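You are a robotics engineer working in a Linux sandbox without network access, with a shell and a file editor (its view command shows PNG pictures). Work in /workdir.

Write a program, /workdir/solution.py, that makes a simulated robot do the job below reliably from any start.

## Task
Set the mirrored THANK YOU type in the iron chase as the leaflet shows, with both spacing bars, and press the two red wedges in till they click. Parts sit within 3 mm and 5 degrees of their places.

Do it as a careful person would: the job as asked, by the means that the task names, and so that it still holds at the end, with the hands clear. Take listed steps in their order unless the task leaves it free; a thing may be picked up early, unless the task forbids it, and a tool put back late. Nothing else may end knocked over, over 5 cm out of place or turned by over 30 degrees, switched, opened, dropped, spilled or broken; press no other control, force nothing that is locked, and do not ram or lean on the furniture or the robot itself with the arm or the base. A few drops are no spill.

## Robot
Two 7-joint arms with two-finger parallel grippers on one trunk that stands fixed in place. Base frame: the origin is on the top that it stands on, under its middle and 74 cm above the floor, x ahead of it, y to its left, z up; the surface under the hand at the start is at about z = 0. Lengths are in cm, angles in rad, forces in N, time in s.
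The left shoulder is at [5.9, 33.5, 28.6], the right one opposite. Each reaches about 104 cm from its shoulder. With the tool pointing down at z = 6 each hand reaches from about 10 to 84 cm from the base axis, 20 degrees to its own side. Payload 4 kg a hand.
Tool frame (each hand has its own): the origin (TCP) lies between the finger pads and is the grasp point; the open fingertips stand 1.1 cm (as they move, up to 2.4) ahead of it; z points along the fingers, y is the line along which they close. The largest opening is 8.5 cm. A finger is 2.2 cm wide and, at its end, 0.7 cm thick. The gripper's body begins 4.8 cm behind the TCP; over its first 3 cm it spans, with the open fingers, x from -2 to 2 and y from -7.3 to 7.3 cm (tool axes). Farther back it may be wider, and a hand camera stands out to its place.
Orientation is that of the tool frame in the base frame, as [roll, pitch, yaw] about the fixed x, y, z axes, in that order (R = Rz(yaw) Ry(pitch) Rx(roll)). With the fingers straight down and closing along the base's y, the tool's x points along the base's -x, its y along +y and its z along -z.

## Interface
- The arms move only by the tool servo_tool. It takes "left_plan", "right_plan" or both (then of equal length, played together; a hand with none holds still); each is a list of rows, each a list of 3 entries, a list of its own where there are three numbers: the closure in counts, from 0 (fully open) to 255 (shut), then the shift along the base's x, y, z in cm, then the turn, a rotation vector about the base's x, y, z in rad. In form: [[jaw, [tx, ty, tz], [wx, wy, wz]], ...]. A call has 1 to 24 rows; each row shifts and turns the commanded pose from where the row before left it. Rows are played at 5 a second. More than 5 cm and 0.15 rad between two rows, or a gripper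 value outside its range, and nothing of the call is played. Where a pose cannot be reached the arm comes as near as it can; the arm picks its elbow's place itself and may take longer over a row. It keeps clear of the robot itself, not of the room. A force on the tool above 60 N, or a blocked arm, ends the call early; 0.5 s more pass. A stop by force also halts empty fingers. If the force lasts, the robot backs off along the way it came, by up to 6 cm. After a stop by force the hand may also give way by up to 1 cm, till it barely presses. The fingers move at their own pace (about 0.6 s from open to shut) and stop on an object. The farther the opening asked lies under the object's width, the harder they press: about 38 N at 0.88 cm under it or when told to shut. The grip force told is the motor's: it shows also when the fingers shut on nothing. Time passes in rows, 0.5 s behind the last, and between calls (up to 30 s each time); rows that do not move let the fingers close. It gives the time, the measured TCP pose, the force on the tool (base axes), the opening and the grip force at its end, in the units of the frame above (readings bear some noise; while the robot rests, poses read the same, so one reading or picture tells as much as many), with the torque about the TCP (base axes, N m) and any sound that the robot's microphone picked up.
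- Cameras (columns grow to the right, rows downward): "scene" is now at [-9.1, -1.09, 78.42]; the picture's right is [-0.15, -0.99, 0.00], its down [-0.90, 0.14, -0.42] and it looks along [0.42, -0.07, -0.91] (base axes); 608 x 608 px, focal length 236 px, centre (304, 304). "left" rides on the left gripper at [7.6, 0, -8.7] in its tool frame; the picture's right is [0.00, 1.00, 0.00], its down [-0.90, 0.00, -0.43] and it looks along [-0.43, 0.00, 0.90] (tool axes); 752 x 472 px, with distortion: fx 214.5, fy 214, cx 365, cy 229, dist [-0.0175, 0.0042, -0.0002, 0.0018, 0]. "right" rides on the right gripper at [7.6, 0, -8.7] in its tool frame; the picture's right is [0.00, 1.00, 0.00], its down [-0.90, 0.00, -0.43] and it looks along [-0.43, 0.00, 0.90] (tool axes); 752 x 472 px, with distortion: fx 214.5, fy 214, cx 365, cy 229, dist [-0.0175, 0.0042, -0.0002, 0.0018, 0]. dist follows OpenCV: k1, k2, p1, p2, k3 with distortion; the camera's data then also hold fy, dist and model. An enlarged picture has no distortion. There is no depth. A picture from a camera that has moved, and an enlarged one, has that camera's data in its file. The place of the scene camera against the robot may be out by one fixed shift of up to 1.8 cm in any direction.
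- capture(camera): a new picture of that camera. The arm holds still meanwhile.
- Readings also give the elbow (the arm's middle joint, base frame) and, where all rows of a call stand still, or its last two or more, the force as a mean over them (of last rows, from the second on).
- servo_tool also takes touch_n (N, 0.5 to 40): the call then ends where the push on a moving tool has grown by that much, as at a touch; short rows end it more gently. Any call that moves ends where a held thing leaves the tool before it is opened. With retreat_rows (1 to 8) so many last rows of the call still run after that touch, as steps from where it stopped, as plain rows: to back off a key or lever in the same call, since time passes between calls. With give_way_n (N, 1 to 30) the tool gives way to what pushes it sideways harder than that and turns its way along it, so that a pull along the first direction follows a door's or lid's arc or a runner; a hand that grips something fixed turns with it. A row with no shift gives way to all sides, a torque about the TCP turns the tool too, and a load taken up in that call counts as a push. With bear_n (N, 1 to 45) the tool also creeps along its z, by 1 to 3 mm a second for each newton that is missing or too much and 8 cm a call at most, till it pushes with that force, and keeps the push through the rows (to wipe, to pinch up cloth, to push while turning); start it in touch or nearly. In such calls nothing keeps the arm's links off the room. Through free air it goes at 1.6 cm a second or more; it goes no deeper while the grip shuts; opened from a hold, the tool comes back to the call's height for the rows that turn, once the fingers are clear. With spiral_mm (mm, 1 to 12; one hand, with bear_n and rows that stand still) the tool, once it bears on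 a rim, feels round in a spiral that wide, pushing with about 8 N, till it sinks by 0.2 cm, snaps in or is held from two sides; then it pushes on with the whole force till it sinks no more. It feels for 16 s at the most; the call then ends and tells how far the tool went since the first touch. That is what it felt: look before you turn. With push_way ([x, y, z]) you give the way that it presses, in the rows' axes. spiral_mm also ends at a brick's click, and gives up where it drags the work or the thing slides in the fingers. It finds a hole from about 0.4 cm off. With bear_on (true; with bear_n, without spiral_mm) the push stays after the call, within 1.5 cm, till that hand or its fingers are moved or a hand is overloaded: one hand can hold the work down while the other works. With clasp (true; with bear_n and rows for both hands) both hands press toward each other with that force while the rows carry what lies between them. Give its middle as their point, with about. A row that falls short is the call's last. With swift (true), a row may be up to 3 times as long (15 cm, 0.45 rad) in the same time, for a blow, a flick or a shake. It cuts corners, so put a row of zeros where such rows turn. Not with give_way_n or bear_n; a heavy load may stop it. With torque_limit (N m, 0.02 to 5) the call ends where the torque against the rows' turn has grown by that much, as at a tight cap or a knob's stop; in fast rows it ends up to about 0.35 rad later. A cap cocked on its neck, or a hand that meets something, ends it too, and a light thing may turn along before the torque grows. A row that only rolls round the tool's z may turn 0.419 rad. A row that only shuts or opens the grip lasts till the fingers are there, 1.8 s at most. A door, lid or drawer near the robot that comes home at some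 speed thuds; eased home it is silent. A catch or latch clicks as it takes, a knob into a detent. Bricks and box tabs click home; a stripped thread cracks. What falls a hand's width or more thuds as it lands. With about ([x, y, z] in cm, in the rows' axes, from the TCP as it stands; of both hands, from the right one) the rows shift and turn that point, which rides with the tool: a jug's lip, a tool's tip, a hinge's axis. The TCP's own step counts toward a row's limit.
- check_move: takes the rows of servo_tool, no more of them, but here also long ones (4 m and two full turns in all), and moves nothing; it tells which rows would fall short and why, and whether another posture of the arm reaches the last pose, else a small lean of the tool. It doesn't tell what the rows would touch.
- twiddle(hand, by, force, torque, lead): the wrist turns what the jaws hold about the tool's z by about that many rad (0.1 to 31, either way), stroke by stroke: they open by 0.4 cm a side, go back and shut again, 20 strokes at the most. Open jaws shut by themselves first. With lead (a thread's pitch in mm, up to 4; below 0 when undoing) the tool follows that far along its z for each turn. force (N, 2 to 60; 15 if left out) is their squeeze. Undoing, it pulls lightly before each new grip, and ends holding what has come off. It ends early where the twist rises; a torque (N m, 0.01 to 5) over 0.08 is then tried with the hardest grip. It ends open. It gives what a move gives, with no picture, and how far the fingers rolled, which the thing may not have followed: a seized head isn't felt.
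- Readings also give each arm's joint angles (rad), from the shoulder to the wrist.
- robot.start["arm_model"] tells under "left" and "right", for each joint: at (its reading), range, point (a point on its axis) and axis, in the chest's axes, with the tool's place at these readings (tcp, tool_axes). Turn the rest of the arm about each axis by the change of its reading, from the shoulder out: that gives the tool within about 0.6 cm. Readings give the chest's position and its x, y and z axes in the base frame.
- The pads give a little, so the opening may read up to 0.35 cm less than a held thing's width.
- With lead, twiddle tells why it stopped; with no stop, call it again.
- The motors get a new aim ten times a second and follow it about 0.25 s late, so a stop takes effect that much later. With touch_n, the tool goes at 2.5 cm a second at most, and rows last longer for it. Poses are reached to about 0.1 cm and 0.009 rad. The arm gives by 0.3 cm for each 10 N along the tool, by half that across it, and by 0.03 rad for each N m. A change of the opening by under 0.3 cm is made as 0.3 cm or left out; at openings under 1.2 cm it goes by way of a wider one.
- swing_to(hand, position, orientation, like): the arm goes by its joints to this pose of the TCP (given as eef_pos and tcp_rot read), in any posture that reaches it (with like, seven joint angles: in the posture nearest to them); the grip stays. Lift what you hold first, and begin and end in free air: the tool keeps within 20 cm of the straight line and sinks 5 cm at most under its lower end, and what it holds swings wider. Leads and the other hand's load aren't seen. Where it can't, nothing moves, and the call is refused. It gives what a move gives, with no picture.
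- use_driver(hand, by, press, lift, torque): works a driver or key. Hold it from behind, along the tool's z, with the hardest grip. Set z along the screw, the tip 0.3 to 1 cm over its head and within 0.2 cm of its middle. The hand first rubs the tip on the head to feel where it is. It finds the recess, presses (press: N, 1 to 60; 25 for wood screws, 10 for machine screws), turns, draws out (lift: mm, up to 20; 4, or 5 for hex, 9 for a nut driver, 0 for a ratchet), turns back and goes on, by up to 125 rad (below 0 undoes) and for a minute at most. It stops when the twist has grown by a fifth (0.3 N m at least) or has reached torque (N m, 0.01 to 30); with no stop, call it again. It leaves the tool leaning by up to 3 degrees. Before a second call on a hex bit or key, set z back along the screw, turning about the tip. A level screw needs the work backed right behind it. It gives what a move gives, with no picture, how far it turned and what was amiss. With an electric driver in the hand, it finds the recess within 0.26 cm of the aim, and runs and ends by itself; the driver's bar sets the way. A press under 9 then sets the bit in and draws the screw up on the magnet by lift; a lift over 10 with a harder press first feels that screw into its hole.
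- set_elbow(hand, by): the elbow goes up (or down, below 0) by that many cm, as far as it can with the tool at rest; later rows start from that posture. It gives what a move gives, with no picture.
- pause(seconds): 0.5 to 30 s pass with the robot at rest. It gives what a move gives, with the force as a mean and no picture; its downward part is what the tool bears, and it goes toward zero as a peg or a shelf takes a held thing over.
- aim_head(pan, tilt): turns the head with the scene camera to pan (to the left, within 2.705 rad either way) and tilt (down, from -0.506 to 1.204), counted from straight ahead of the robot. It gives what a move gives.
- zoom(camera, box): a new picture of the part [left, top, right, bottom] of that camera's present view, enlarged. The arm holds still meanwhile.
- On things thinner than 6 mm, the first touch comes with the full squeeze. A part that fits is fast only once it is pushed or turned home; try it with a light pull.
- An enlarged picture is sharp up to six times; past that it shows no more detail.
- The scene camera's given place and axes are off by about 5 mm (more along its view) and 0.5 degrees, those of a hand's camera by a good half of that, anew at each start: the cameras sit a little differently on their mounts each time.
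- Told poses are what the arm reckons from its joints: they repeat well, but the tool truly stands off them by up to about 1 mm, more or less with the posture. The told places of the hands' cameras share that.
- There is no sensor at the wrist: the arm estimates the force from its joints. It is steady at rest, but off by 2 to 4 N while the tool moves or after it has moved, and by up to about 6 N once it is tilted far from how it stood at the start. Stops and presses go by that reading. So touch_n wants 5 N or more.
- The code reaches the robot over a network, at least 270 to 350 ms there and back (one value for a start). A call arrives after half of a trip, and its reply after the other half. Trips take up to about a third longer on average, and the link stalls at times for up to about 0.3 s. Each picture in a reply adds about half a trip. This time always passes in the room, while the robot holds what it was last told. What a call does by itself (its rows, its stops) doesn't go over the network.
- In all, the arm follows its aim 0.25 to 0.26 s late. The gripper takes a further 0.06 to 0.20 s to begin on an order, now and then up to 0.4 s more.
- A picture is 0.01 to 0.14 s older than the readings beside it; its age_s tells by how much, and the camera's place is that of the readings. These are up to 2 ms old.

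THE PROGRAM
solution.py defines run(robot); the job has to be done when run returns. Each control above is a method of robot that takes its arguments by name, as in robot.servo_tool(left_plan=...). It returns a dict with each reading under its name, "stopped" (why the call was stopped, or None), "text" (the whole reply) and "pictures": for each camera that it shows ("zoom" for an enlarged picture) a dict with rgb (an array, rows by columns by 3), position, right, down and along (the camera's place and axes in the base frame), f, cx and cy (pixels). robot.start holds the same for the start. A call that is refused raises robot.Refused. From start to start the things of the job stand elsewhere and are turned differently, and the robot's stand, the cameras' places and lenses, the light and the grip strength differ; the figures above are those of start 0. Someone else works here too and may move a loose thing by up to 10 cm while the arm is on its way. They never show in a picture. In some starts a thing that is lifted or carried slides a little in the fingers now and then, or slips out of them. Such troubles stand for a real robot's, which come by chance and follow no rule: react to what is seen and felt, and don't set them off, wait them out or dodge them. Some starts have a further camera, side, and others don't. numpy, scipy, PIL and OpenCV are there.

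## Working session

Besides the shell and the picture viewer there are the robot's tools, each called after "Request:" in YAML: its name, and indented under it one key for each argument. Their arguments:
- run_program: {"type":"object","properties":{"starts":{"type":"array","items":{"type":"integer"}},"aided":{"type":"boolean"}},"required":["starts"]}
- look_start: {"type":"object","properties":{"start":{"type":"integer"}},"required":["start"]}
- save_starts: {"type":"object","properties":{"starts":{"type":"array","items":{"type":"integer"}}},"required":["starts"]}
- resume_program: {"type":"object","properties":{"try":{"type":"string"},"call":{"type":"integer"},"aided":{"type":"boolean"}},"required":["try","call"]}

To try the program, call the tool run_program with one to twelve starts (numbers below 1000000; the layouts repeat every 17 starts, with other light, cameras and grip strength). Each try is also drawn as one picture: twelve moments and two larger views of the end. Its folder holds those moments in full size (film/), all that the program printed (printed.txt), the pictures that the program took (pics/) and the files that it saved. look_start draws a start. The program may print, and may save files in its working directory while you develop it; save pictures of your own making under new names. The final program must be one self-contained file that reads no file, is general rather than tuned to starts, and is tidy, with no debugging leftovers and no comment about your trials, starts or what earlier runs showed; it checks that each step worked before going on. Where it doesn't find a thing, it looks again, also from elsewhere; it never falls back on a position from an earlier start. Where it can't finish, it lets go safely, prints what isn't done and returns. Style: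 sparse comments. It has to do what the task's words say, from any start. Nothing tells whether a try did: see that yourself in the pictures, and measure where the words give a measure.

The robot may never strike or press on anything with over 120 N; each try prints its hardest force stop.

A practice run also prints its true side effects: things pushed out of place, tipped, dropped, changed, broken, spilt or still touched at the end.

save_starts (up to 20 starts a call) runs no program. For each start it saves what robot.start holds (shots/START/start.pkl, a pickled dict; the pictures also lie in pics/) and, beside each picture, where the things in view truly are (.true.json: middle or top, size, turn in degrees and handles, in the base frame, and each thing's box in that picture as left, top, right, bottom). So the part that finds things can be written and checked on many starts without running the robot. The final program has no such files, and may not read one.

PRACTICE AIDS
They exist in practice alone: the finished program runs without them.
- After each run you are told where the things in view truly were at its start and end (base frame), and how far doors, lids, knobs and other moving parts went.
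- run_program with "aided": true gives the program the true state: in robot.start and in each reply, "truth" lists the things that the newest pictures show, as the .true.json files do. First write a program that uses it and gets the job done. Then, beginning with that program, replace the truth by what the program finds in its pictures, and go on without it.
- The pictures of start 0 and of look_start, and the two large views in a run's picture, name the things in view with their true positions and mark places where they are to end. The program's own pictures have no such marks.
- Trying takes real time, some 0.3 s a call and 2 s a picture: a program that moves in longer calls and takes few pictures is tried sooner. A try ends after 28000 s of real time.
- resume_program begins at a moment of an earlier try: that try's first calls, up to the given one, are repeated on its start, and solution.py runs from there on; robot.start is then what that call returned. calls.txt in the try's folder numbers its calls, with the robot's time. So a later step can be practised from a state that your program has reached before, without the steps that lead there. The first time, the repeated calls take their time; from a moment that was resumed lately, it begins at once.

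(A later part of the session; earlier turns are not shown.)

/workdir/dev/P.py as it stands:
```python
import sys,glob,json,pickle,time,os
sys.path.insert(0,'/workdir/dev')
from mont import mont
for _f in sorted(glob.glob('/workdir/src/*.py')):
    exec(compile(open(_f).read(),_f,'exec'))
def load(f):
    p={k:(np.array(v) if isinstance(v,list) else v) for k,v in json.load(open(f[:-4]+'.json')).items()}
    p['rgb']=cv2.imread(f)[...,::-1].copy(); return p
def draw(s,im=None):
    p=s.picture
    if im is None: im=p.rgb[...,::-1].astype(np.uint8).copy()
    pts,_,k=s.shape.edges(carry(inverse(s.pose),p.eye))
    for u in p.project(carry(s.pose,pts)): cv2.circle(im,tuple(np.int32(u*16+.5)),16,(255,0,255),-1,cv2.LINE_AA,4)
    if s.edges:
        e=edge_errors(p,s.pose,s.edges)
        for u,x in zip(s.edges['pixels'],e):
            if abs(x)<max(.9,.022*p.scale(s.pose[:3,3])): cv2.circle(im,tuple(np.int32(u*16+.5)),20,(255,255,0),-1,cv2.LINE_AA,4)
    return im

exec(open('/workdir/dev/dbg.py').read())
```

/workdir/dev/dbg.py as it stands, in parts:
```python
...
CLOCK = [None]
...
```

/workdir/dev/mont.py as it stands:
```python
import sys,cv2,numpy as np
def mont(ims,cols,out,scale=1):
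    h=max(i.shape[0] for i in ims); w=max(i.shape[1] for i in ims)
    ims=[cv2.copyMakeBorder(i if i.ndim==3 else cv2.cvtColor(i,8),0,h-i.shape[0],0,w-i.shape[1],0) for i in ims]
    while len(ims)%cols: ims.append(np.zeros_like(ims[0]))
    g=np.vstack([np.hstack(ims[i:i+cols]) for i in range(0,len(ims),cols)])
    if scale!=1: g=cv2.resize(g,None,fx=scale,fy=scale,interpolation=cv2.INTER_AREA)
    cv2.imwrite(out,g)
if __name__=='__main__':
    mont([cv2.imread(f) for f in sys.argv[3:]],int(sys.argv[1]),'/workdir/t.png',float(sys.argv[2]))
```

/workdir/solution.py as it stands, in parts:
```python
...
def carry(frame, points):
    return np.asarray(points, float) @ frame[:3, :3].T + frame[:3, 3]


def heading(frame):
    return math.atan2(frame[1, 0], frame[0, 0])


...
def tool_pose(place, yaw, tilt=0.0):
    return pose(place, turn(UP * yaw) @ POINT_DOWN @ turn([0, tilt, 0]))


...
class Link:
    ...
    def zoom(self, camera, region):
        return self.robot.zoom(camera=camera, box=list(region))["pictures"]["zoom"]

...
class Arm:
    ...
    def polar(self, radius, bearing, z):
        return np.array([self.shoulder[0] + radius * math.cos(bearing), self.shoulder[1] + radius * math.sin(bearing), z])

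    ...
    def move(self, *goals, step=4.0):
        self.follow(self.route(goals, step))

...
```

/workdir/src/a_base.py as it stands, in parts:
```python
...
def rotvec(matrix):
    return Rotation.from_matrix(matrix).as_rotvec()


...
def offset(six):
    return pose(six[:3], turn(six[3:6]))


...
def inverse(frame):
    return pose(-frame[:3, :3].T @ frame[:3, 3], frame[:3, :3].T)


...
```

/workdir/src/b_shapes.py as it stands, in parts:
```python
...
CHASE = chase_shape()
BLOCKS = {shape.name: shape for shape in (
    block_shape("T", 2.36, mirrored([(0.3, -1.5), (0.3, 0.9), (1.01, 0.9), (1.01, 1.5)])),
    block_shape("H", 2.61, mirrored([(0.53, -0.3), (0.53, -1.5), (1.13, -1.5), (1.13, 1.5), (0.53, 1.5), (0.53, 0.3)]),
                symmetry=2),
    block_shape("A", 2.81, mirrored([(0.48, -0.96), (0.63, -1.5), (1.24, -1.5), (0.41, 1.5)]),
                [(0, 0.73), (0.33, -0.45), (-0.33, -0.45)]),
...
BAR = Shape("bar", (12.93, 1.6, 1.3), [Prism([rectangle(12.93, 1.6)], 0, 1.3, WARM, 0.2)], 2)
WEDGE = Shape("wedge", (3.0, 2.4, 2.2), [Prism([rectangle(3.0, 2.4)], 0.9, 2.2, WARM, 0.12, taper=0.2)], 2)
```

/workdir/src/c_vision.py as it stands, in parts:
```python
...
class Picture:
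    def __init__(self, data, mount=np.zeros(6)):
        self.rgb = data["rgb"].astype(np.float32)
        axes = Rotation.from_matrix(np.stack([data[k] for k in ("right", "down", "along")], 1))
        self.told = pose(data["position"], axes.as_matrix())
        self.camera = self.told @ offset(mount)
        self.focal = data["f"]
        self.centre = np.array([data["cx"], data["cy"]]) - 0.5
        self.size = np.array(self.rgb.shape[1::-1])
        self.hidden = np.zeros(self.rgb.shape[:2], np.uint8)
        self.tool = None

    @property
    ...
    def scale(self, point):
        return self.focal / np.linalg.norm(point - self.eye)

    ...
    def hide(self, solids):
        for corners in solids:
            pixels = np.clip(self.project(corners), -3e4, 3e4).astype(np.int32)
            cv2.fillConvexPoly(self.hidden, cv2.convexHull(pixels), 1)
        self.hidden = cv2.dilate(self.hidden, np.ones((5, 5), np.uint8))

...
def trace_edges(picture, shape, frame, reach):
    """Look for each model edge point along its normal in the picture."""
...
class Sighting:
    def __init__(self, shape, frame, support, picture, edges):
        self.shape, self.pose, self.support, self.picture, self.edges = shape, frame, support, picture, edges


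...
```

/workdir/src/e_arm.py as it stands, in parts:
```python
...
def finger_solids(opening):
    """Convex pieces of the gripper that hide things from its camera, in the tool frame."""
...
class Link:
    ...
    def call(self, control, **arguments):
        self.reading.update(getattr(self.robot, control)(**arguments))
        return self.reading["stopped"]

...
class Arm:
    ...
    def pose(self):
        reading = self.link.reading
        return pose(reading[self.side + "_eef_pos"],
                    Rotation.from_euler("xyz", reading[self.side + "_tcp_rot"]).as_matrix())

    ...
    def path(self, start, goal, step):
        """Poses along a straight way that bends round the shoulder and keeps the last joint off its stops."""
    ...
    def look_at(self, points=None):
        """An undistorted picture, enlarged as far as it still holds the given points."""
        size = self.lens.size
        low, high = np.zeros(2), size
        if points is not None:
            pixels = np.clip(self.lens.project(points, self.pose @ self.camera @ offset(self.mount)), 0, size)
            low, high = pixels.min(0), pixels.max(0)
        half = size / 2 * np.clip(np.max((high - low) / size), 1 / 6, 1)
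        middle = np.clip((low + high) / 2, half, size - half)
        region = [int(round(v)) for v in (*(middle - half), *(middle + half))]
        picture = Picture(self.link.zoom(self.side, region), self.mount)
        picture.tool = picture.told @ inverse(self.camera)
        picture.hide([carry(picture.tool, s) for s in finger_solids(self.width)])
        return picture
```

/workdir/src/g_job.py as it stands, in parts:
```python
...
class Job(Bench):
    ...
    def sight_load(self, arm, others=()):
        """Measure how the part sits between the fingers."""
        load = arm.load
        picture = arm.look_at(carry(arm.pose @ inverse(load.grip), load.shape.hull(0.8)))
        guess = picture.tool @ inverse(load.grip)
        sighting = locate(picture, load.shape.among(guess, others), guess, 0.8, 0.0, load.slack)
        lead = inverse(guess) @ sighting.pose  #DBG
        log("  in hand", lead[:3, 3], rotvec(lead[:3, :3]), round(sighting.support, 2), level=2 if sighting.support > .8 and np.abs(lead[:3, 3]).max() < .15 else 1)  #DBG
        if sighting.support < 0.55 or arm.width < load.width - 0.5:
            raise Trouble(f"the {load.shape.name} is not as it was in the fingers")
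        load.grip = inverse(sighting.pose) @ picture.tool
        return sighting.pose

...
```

View /workdir/runs/010_start0/film.png

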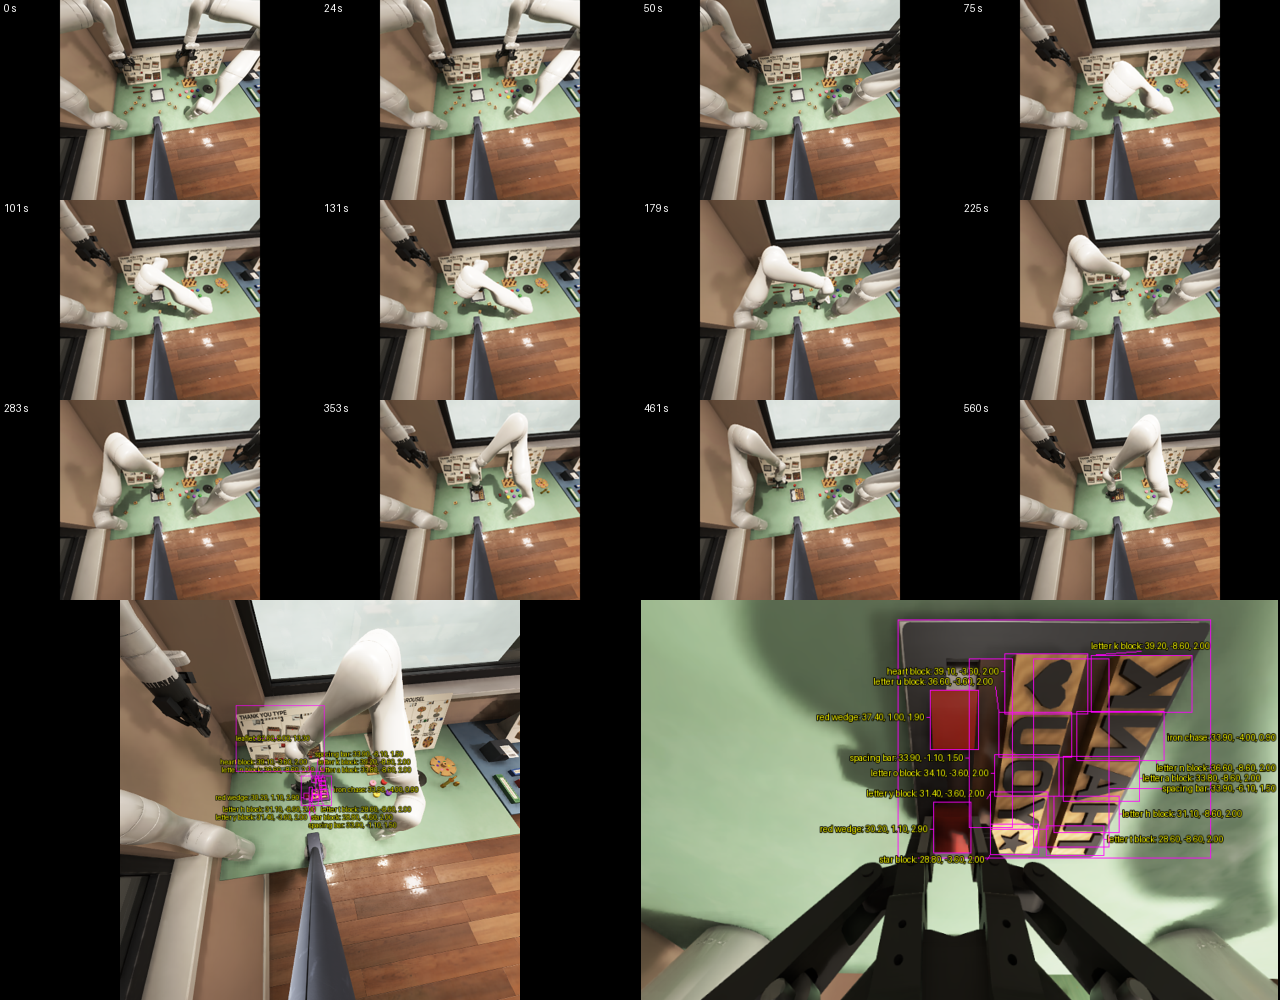

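```bash
cd /workdir; cat > dev/g14.py <<'EOF'
from P import *
np.set_printoptions(precision=4)
for n in (0,1,5,9):
    st=pickle.load(open(f'shots/{n}/start.pkl','rb'))
    for side in ('left','right'):
        T=pose(st[side+'_eef_pos'],Rotation.from_euler('xyz',st[side+'_tcp_rot']).as_matrix())
        c=inverse(T)@Picture(st['pictures'][side]).told
        print(n,side,c[:3,3],rotvec(c[:3,:3]))
EOF
python dev/g14.py; cat runs/010_start0/pics/067_zoom.json; cat runs/010_start0/pics/062_zoom.json; sed -n 60,72p runs/010_start0/calls.txt; sed -n 60,90p runs/010_start0/log.txt | grep -n miss; grep -E "^ +(6[0-9]|70) " runs/010_start0/log.txt | cut -c1-200
```

```text
0 left [ 7.6801 -0.053  -8.75  ] [-0.3499 -0.3477  1.5436]
0 right [ 7.6401  0.1106 -8.6599] [-0.3493 -0.3484  1.542 ]
1 left [ 7.55   -0.0384 -8.7699] [-0.3494 -0.3492  1.5424]
1 right [ 7.7328 -0.0094 -8.6255] [-0.3483 -0.349   1.5428]
5 left [ 7.59   -0.0021 -8.74  ] [-0.3528 -0.3499  1.5413]
5 right [ 7.6279 -0.0837 -8.6149] [-0.3522 -0.3517  1.5416]
9 left [ 7.6    -0.0591 -8.74  ] [-0.3493 -0.3492  1.5421]
9 right [ 7.73    0.0387 -8.6399] [-0.3487 -0.35    1.5424]
60 96.3 s check_move
61 100.5 s servo_tool
62 100.9 s zoom
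63 101.4 s zoom
64 102.7 s servo_tool
65 105.3 s servo_tool
66 107.7 s servo_tool
67 108.0 s zoom
68 109.4 s servo_tool
69 111.4 s servo_tool
70 111.7 s zoom
71 112.4 s check_move
72 115.8 s servo_tool
1:  21  34.2~    miss [-0.5 -0.6  0.2] [-1.61 -0.01 -0.74  1.44 -0.01  1.71  0.03]
3:  24  41.8~    miss [-0.1  0.3  0.4] [-0.02  0.13 -0.17  1.64  0.02  1.37 -0.02]
19:  34  53.3~    miss [-0.47 -0.37  0.2 ] [ 0.35  0.15 -0.46  1.64  0.07  1.37 -0.08]
  60  96.0~    go right [38.8  -8.2   7.47] cost 0.0 top 7.5
  61 100.5~    miss [-0.61 -0.71 -0.41] [-1.79 -0.95 -1.89  1.93 -1.03  1.11  0.34]
  62 100.5~   in hand [ 0.03  0.13 -0.1 ] [-0.01  0.01 -0.  ] 0.92
  63 100.5~   chase [33.92 -3.92 0.00 yaw -180.0 tilt 0.0] 0.87
  64 102.7~    miss [ 0.25  0.27 -0.31] [-1.81 -0.96 -1.9   1.91 -1.03  1.13  0.34]
  65 105.3~   leg [ 0.4  -0.3   0.92] at [ 0.34 -0.31  0.88] [2.5, -0.3, 1.7]
  66 107.7~   leg [-0.15  0.13  0.92] at [0.02 0.05 0.92] [-1.5, 0.9, 2.6]
  67 107.7~   in hand [ 0.06  0.01 -0.06] [-0. -0.  0.] 0.89
  67 107.7~   seat [0.10 -0.18 0.01 yaw 0.1 tilt 0.8] [0.81 0.78 0.84 0.81]
  69 111.4~    miss [-0.12 -0.4   0.47] [-1.81 -0.93 -1.86  1.88 -0.98  1.16  0.32]
  70 111.4    SET K [0.07 -0.13 0.03 yaw 0.0 tilt 0.1] 0.97
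  70 111.4  PLAN N ('right', 0, 0.0) cost 0.5 [33.03 16.18 0.00 yaw -31.4 tilt 0.0] cat: runs/010_start0/pics/067_zoom.json: No such file or directory
cat: runs/010_start0/pics/062_zoom.json: No such file or directory
```

```bash
cd /workdir; cat > dev/e7.py <<'EOF'

def run(robot):
    np.set_printoptions(precision=3,suppress=True,linewidth=200)
    k=Link(robot); L,R=Arm(k,'left'),Arm(k,'right')
    def show(a):
        r=robot.zoom(camera=a.side,box=[0,0,752,472])
        has=a.side+'_eef_pos' in r
        old=a.pose
        k.reading.update(r)
        p=Picture(r['pictures']['zoom'])
        T=a.pose
        print(a.side,has,T[:3,3],round(heading(T),2),'b',p.told[:3,3]-carry(T,(7.6,0,-8.7)),'rot',1000*rotvec((inverse(a.camera)@inverse(T)@p.told)[:3,:3]),'settle',T[:3,3]-old[:3,3])
    for a,s,o in ((L,1,R),(R,-1,L)):
        show(a)
        o.move(tool_pose(o.polar(30,-s*.5,44),-s*.5))
        for p,y,t in (((33,0,20),0,0),((33,0,20),1.2*s,0),((33,0,20),-2.8*s,0),((25,20*s,15),-1.5*s,0),((25,-20*s,15),-1.5*s,.3)):
            a.move(tool_pose(p,y,t)); show(a)
EOF
cat src/[a-f]*.py dev/dbg.py dev/e7.py > solution.py
```

```text
(no output)
```

Request:
run_program:
  starts: [0]

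```text
start 0: the program crashed; ended at 42 s after 17 calls; force stops 0; side effects: none; picture: runs/011_start0/film.png
truly, at the start (base frame, cm): iron chase middle [33.9, -4.0, 0.9], turned 180.0 degrees; letter t block middle [13.8, -3.9, 1.2], turned 67.0 degrees; letter h block middle [23.3, 11.8, 1.2], turned -14.0 degrees; letter a block middle [16.3, -20.6, 1.2], turned -99.0 degrees; letter n block middle [33.0, 16.2, 1.2], turned -32.0 degrees; letter k block middle [21.4, 24.6, 1.2], turned -148.0 degrees; star block middle [27.2, 20.4, 1.2], turned -167.0 degrees; letter y block middle [21.0, -15.4, 1.2], turned -172.0 degrees; letter o block middle [17.9, 30.4, 1.2], turned 47.0 degrees; letter u block middle [45.8, -30.0, 1.2], turned -119.0 degrees; heart block middle [38.2, -21.0, 1.2], turned -176.0 degrees; spacing bar middle [41.1, 16.7, 0.7], turned -88.0 degrees; spacing bar middle [47.2, 17.4, 0.7], turned -100.0 degrees; red wedge middle [29.7, -29.1, 1.1], turned 3.0 degrees; red wedge middle [46.8, -2.6, 1.1], turned -40.0 degrees; stamp handle middle [48.0, -39.0, 3.8], turned 90.0 degrees
truly, at the end (base frame, cm): iron chase middle [33.9, -4.0, 0.9], turned 180.0 degrees; letter t block middle [13.8, -3.9, 1.2], turned 67.0 degrees; letter h block middle [23.3, 11.8, 1.2], turned -14.0 degrees; letter a block middle [16.3, -20.6, 1.2], turned -99.0 degrees; letter n block middle [33.0, 16.2, 1.2], turned -32.0 degrees; letter k block middle [21.4, 24.6, 1.2], turned -148.0 degrees; star block middle [27.2, 20.4, 1.2], turned -167.0 degrees; letter y block middle [21.0, -15.4, 1.2], turned -172.0 degrees; letter o block middle [17.9, 30.4, 1.2], turned 47.0 degrees; letter u block middle [45.8, -30.0, 1.2], turned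 -119.0 degrees; heart block middle [38.2, -21.0, 1.2], turned -176.0 degrees; spacing bar middle [41.1, 16.7, 0.7], turned -88.0 degrees; spacing bar middle [47.2, 17.4, 0.7], turned -100.0 degrees; red wedge middle [29.7, -29.1, 1.1], turned 3.0 degrees; red wedge middle [46.8, -2.6, 1.1], turned -40.0 degrees; stamp handle middle [42.0, -50.0, 3.8], turned 90.0 degrees
left False [42.37 17.89 32.98] -3.14 b [-0.09  -0.063  0.05 ] rot [ 0.447 -0.301  0.616] settle [0. 0. 0.]
left False [32.98 -0.02 20.08] -0.0 b [ 0.003 -0.041  0.025] rot [-1.088 -2.106 -0.263] settle [0. 0. 0.]
left False [32.97  0.04 20.02] 1.2 b [-0.003 -0.075  0.025] rot [-0.669 -2.414  0.333] settle [0. 0. 0.]
left False [33.01 -0.   20.02] -2.8 b [-0.084 -0.081  0.01 ] rot [-0.975 -0.645 -2.259] settle [0. 0. 0.]
left False [25.01 19.94 15.02] -1.5 b [-0.031 -0.104  0.015] rot [-2.005 -1.004  1.395] settle [0. 0. 0.]
left False [ 25.01 -20.03  14.92] -1.5 b [-0.015 -0.059  0.072] rot [-0.728 -1.086 -1.843] settle [0. 0. 0.]
right False [ 32.29 -47.42  43.99] -0.5 b [ 0.042  0.074 -0.05 ] rot [-1.476 -1.503  0.387] settle [0. 0. 0.]
Traceback (most recent call last):
  File "solution.py", line 1090, in run
    o.move(tool_pose(o.polar(30,-s*.5,44),-s*.5))
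    ~~~~~~^^^^^^^^^^^^^^^^^^^^^^^^^^^^^^^^^^^^^^^
  File "solution.py", line 766, in move
    self.follow(self.route(goals, step))
    ~~~~~~~~~~~^^^^^^^^^^^^^^^^^^^^^^^^^
  File "solution.py", line 775, in follow
    raise Trouble(stopped or "the arm fell short")
<run_path>.Trouble: stopped in row 21 (left hand): the arm was blocked (forearm on something outside); the commanded pose is now the measured one
```

```bash
cd /workdir; ls runs/010_start0/pics | sed -n 1,400p | grep json | tr '\n' ' ' | cut -c1-900; echo; python - <<'EOF'
import cv2,glob,sys
sys.path.insert(0,'dev')
from mont import mont
calls=[l.split() for l in open('runs/010_start0/calls.txt')]
z=[int(c[0]) for c in calls if c[-1] in('zoom','capture')]
fs=sorted(glob.glob('runs/010_start0/pics/*zoom.png')+glob.glob('runs/010_start0/pics/*scene.png'))
print(len(z),len(fs),fs[:3],fs[-3:],z[-3:])
EOF
```

```text
000_left.json 000_right.json 000_scene.json 001_zoom.json 002_zoom.json 003_zoom.json 004_zoom.json 005_zoom.json 006_zoom.json 008_zoom.json 009_zoom.json 010_zoom.json 011_zoom.json 013_zoom.json 014_zoom.json 015_zoom.json 016_zoom.json 018_zoom.json 019_zoom.json 020_zoom.json 021_zoom.json 031_zoom.json 032_zoom.json 033_zoom.json 035_zoom.json 036_zoom.json 037_zoom.json 038_zoom.json 040_scene.json 043_zoom.json 044_zoom.json 045_zoom.json 047_zoom.json 048_zoom.json 049_zoom.json 050_zoom.json 057_zoom.json 061_zoom.json 065_zoom.json 070_zoom.json 078_zoom.json 079_zoom.json 084_zoom.json 087_zoom.json 092_zoom.json 101_zoom.json 102_zoom.json 107_zoom.json 110_zoom.json 118_zoom.json 121_zoom.json 125_zoom.json 130_zoom.json 137_zoom.json 138_zoom.json 142_zoom.json 146_zoom.json 150_zoom.json 157_zoom.json 158_zoom.json 163_zoom.json 166_zoom.json 169_zoom.json 176_zoom.json 1

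107 108 ['runs/010_start0/pics/000_scene.png', 'runs/010_start0/pics/001_zoom.png', 'runs/010_start0/pics/002_zoom.png'] ['runs/010_start0/pics/375_zoom.png', 'runs/010_start0/pics/383_zoom.png', 'runs/010_start0/pics/384_zoom.png'] [331, 338, 339]
```

```bash
cd /workdir; python - <<'EOF'
p='src/e_arm.py'; s=open(p).read()
s=s.replace('''        picture = Picture(self.link.zoom(self.side, region), self.mount)
        picture.tool = picture.told @ inverse(self.camera)
        picture.hide([carry(picture.tool, s) for s in finger_solids(self.width)])
''','''        picture = Picture(self.link.zoom(self.side, region))
        picture.told = self.pose @ self.camera
        picture.camera = picture.told @ offset(self.mount)
        picture.hide([carry(self.pose, s) for s in finger_solids(self.width)])
''')
open(p,'w').write(s)
p='src/c_vision.py'; s=open(p).read()
s=s.replace("def __init__(self, data, mount=np.zeros(6)):","def __init__(self, data):")
s=s.replace('''        self.told = pose(data["position"], axes.as_matrix())
        self.camera = self.told @ offset(mount)
''','''        self.camera = self.told = pose(data["position"], axes.as_matrix())
''')
s=s.replace("        self.tool = None\n","")
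open(p,'w').write(s)
for p in ('src/f_bench.py','src/g_job.py'):
    s=open(p).read().replace("picture.tool","arm.pose"); open(p,'w').write(s)
EOF
cat >> dev/dbg.py <<'EOF'
import pickle
_look, _locate, _identify = Arm.look_at, locate, identify
def _lk(self, points=None):
    p = _look(self, points); p.tag = dict(call=self.link.count, tool=self.pose, width=self.width, side=self.side)
    return p
Arm.look_at = _lk
def _dump(kind, picture, s, **more):
    if CLOCK[0] is not None and hasattr(picture, "tag"):
        with open("fits.pkl", "ab") as f:
            pickle.dump(dict(picture.tag, kind=kind, camera=picture.camera, told=picture.told, name=s and s.shape.name, pose=s and s.pose, support=s and s.support,
                             among=s and [(o.name, into) for o, into in s.shape.neighbours], **more), f)
def locate(picture, shape, guess, *a, **k):
    s = _locate(picture, shape, guess, *a, **k); _dump("locate", picture, s, guess=guess, args=a, kw=k)
    return s
def identify(picture, place, *a, **k):
    s = _identify(picture, place, *a, **k); _dump("identify", picture, s, guess=place, args=a, kw=k)
    return s
EOF
cat >> dev/P.py <<'EOF'
SH=dict(BLOCKS,bar=BAR,wedge=WEDGE,chase=CHASE)
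def rundir(r): return glob.glob(f'/workdir/runs/{r}*')[0] if not os.path.isdir(str(r)) else r
def picfile(r,call):
    r=rundir(r)
    z=[int(l.split()[0]) for l in open(r+'/calls.txt') if l.split()[-1] in('zoom','capture')]
    fs=sorted(f for f in glob.glob(r+'/pics/*.png') if not os.path.basename(f).startswith('000') and (f.endswith('zoom.png') or f.endswith('scene.png')))
    return fs[len(fs)-len(z)+z.index(call)]
def fits(r):
    out=[]
    with open(rundir(r)+'/fits.pkl','rb') as f:
        while True:
            try: out.append(pickle.load(f))
            except EOFError: return out
def pic(r,d):
    p=Picture(load(picfile(r,d['call']))); p.camera,p.told=d['camera'],d['told']
    p.hide([carry(d['tool'],s) for s in finger_solids(d['width'])]); return p
def shape_of(d):
    sh=copy.copy(SH[d['name']]); sh.neighbours=[(SH[n],m) for n,m in d['among']]; return sh
def overlay(r,d,p=None):
    p=p or pic(r,d)
    if not d['name']: return p.rgb[...,::-1].astype(np.uint8).copy()
    sh=shape_of(d); s=Sighting(sh,d['pose'],d['support'],p,trace_edges(p,sh,d['pose'],max(1.6,.04*p.scale(d['pose'][:3,3]))))
    im=draw(s); cv2.putText(im,f"{d['call']} {d['name']} {d['support']:.2f}",(5,22),0,.7,(255,255,0),2); return im
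EOF
cat > dev/show.py <<'EOF'
from P import *
# show.py run cols scale call...
r=sys.argv[1]; F=fits(r) if os.path.exists(rundir(r)+'/fits.pkl') else []; ims=[]
for c in map(int,sys.argv[4:]):
    ds=[d for d in F if d['call']==c]
    ims.append(overlay(r,max(ds,key=lambda d:d['support'] or 0)) if ds else cv2.imread(picfile(r,c)))
mont(ims,int(sys.argv[2]),'/workdir/t.png',float(sys.argv[3]))
EOF
python dev/show.py 010 2 0.9 129 134 338 288
```

```text
(no output)
```

View /workdir/t.png

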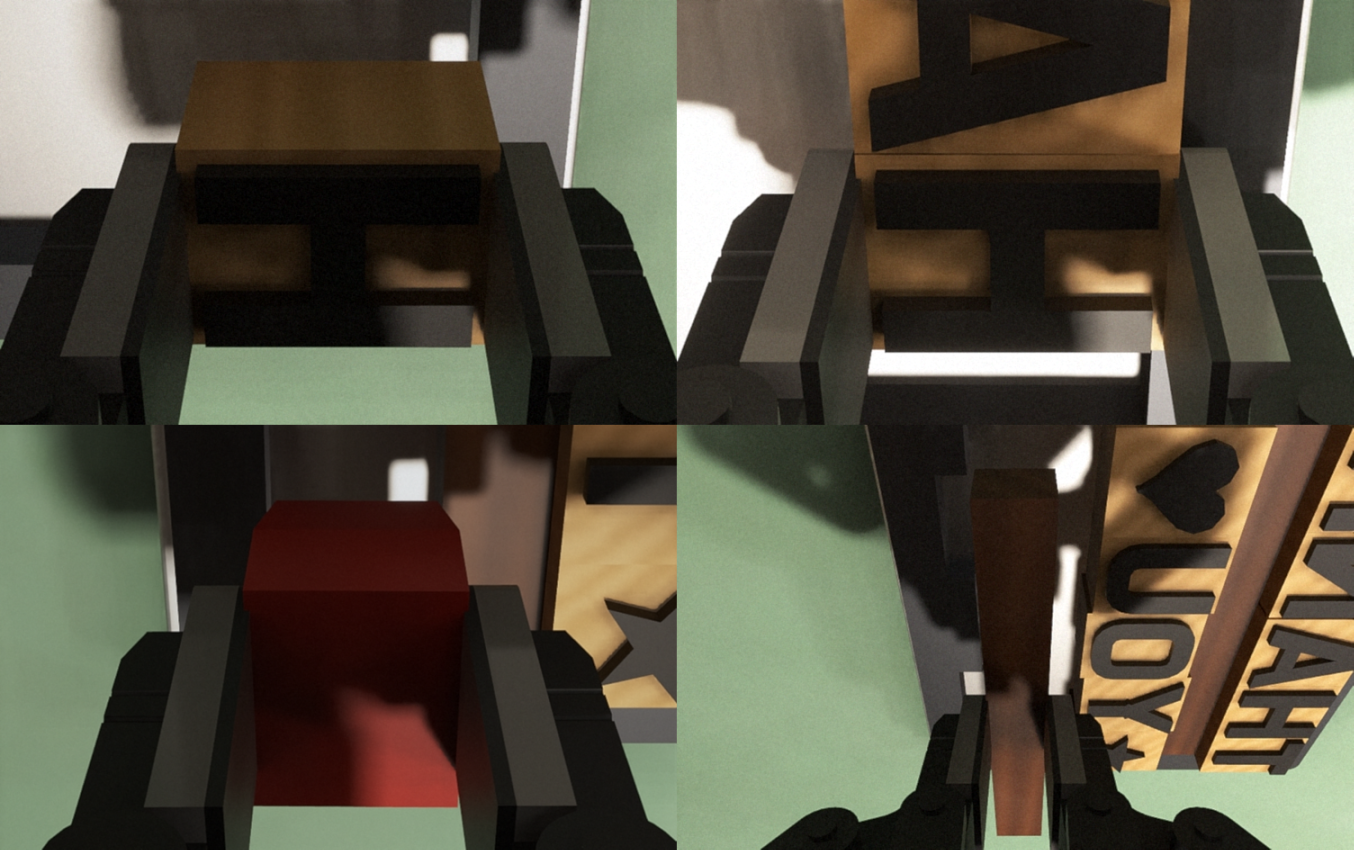

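```bash
cd /workdir; python dev/show.py 010 2 0.9 289 112 211 339
```

```text
(no output)
```

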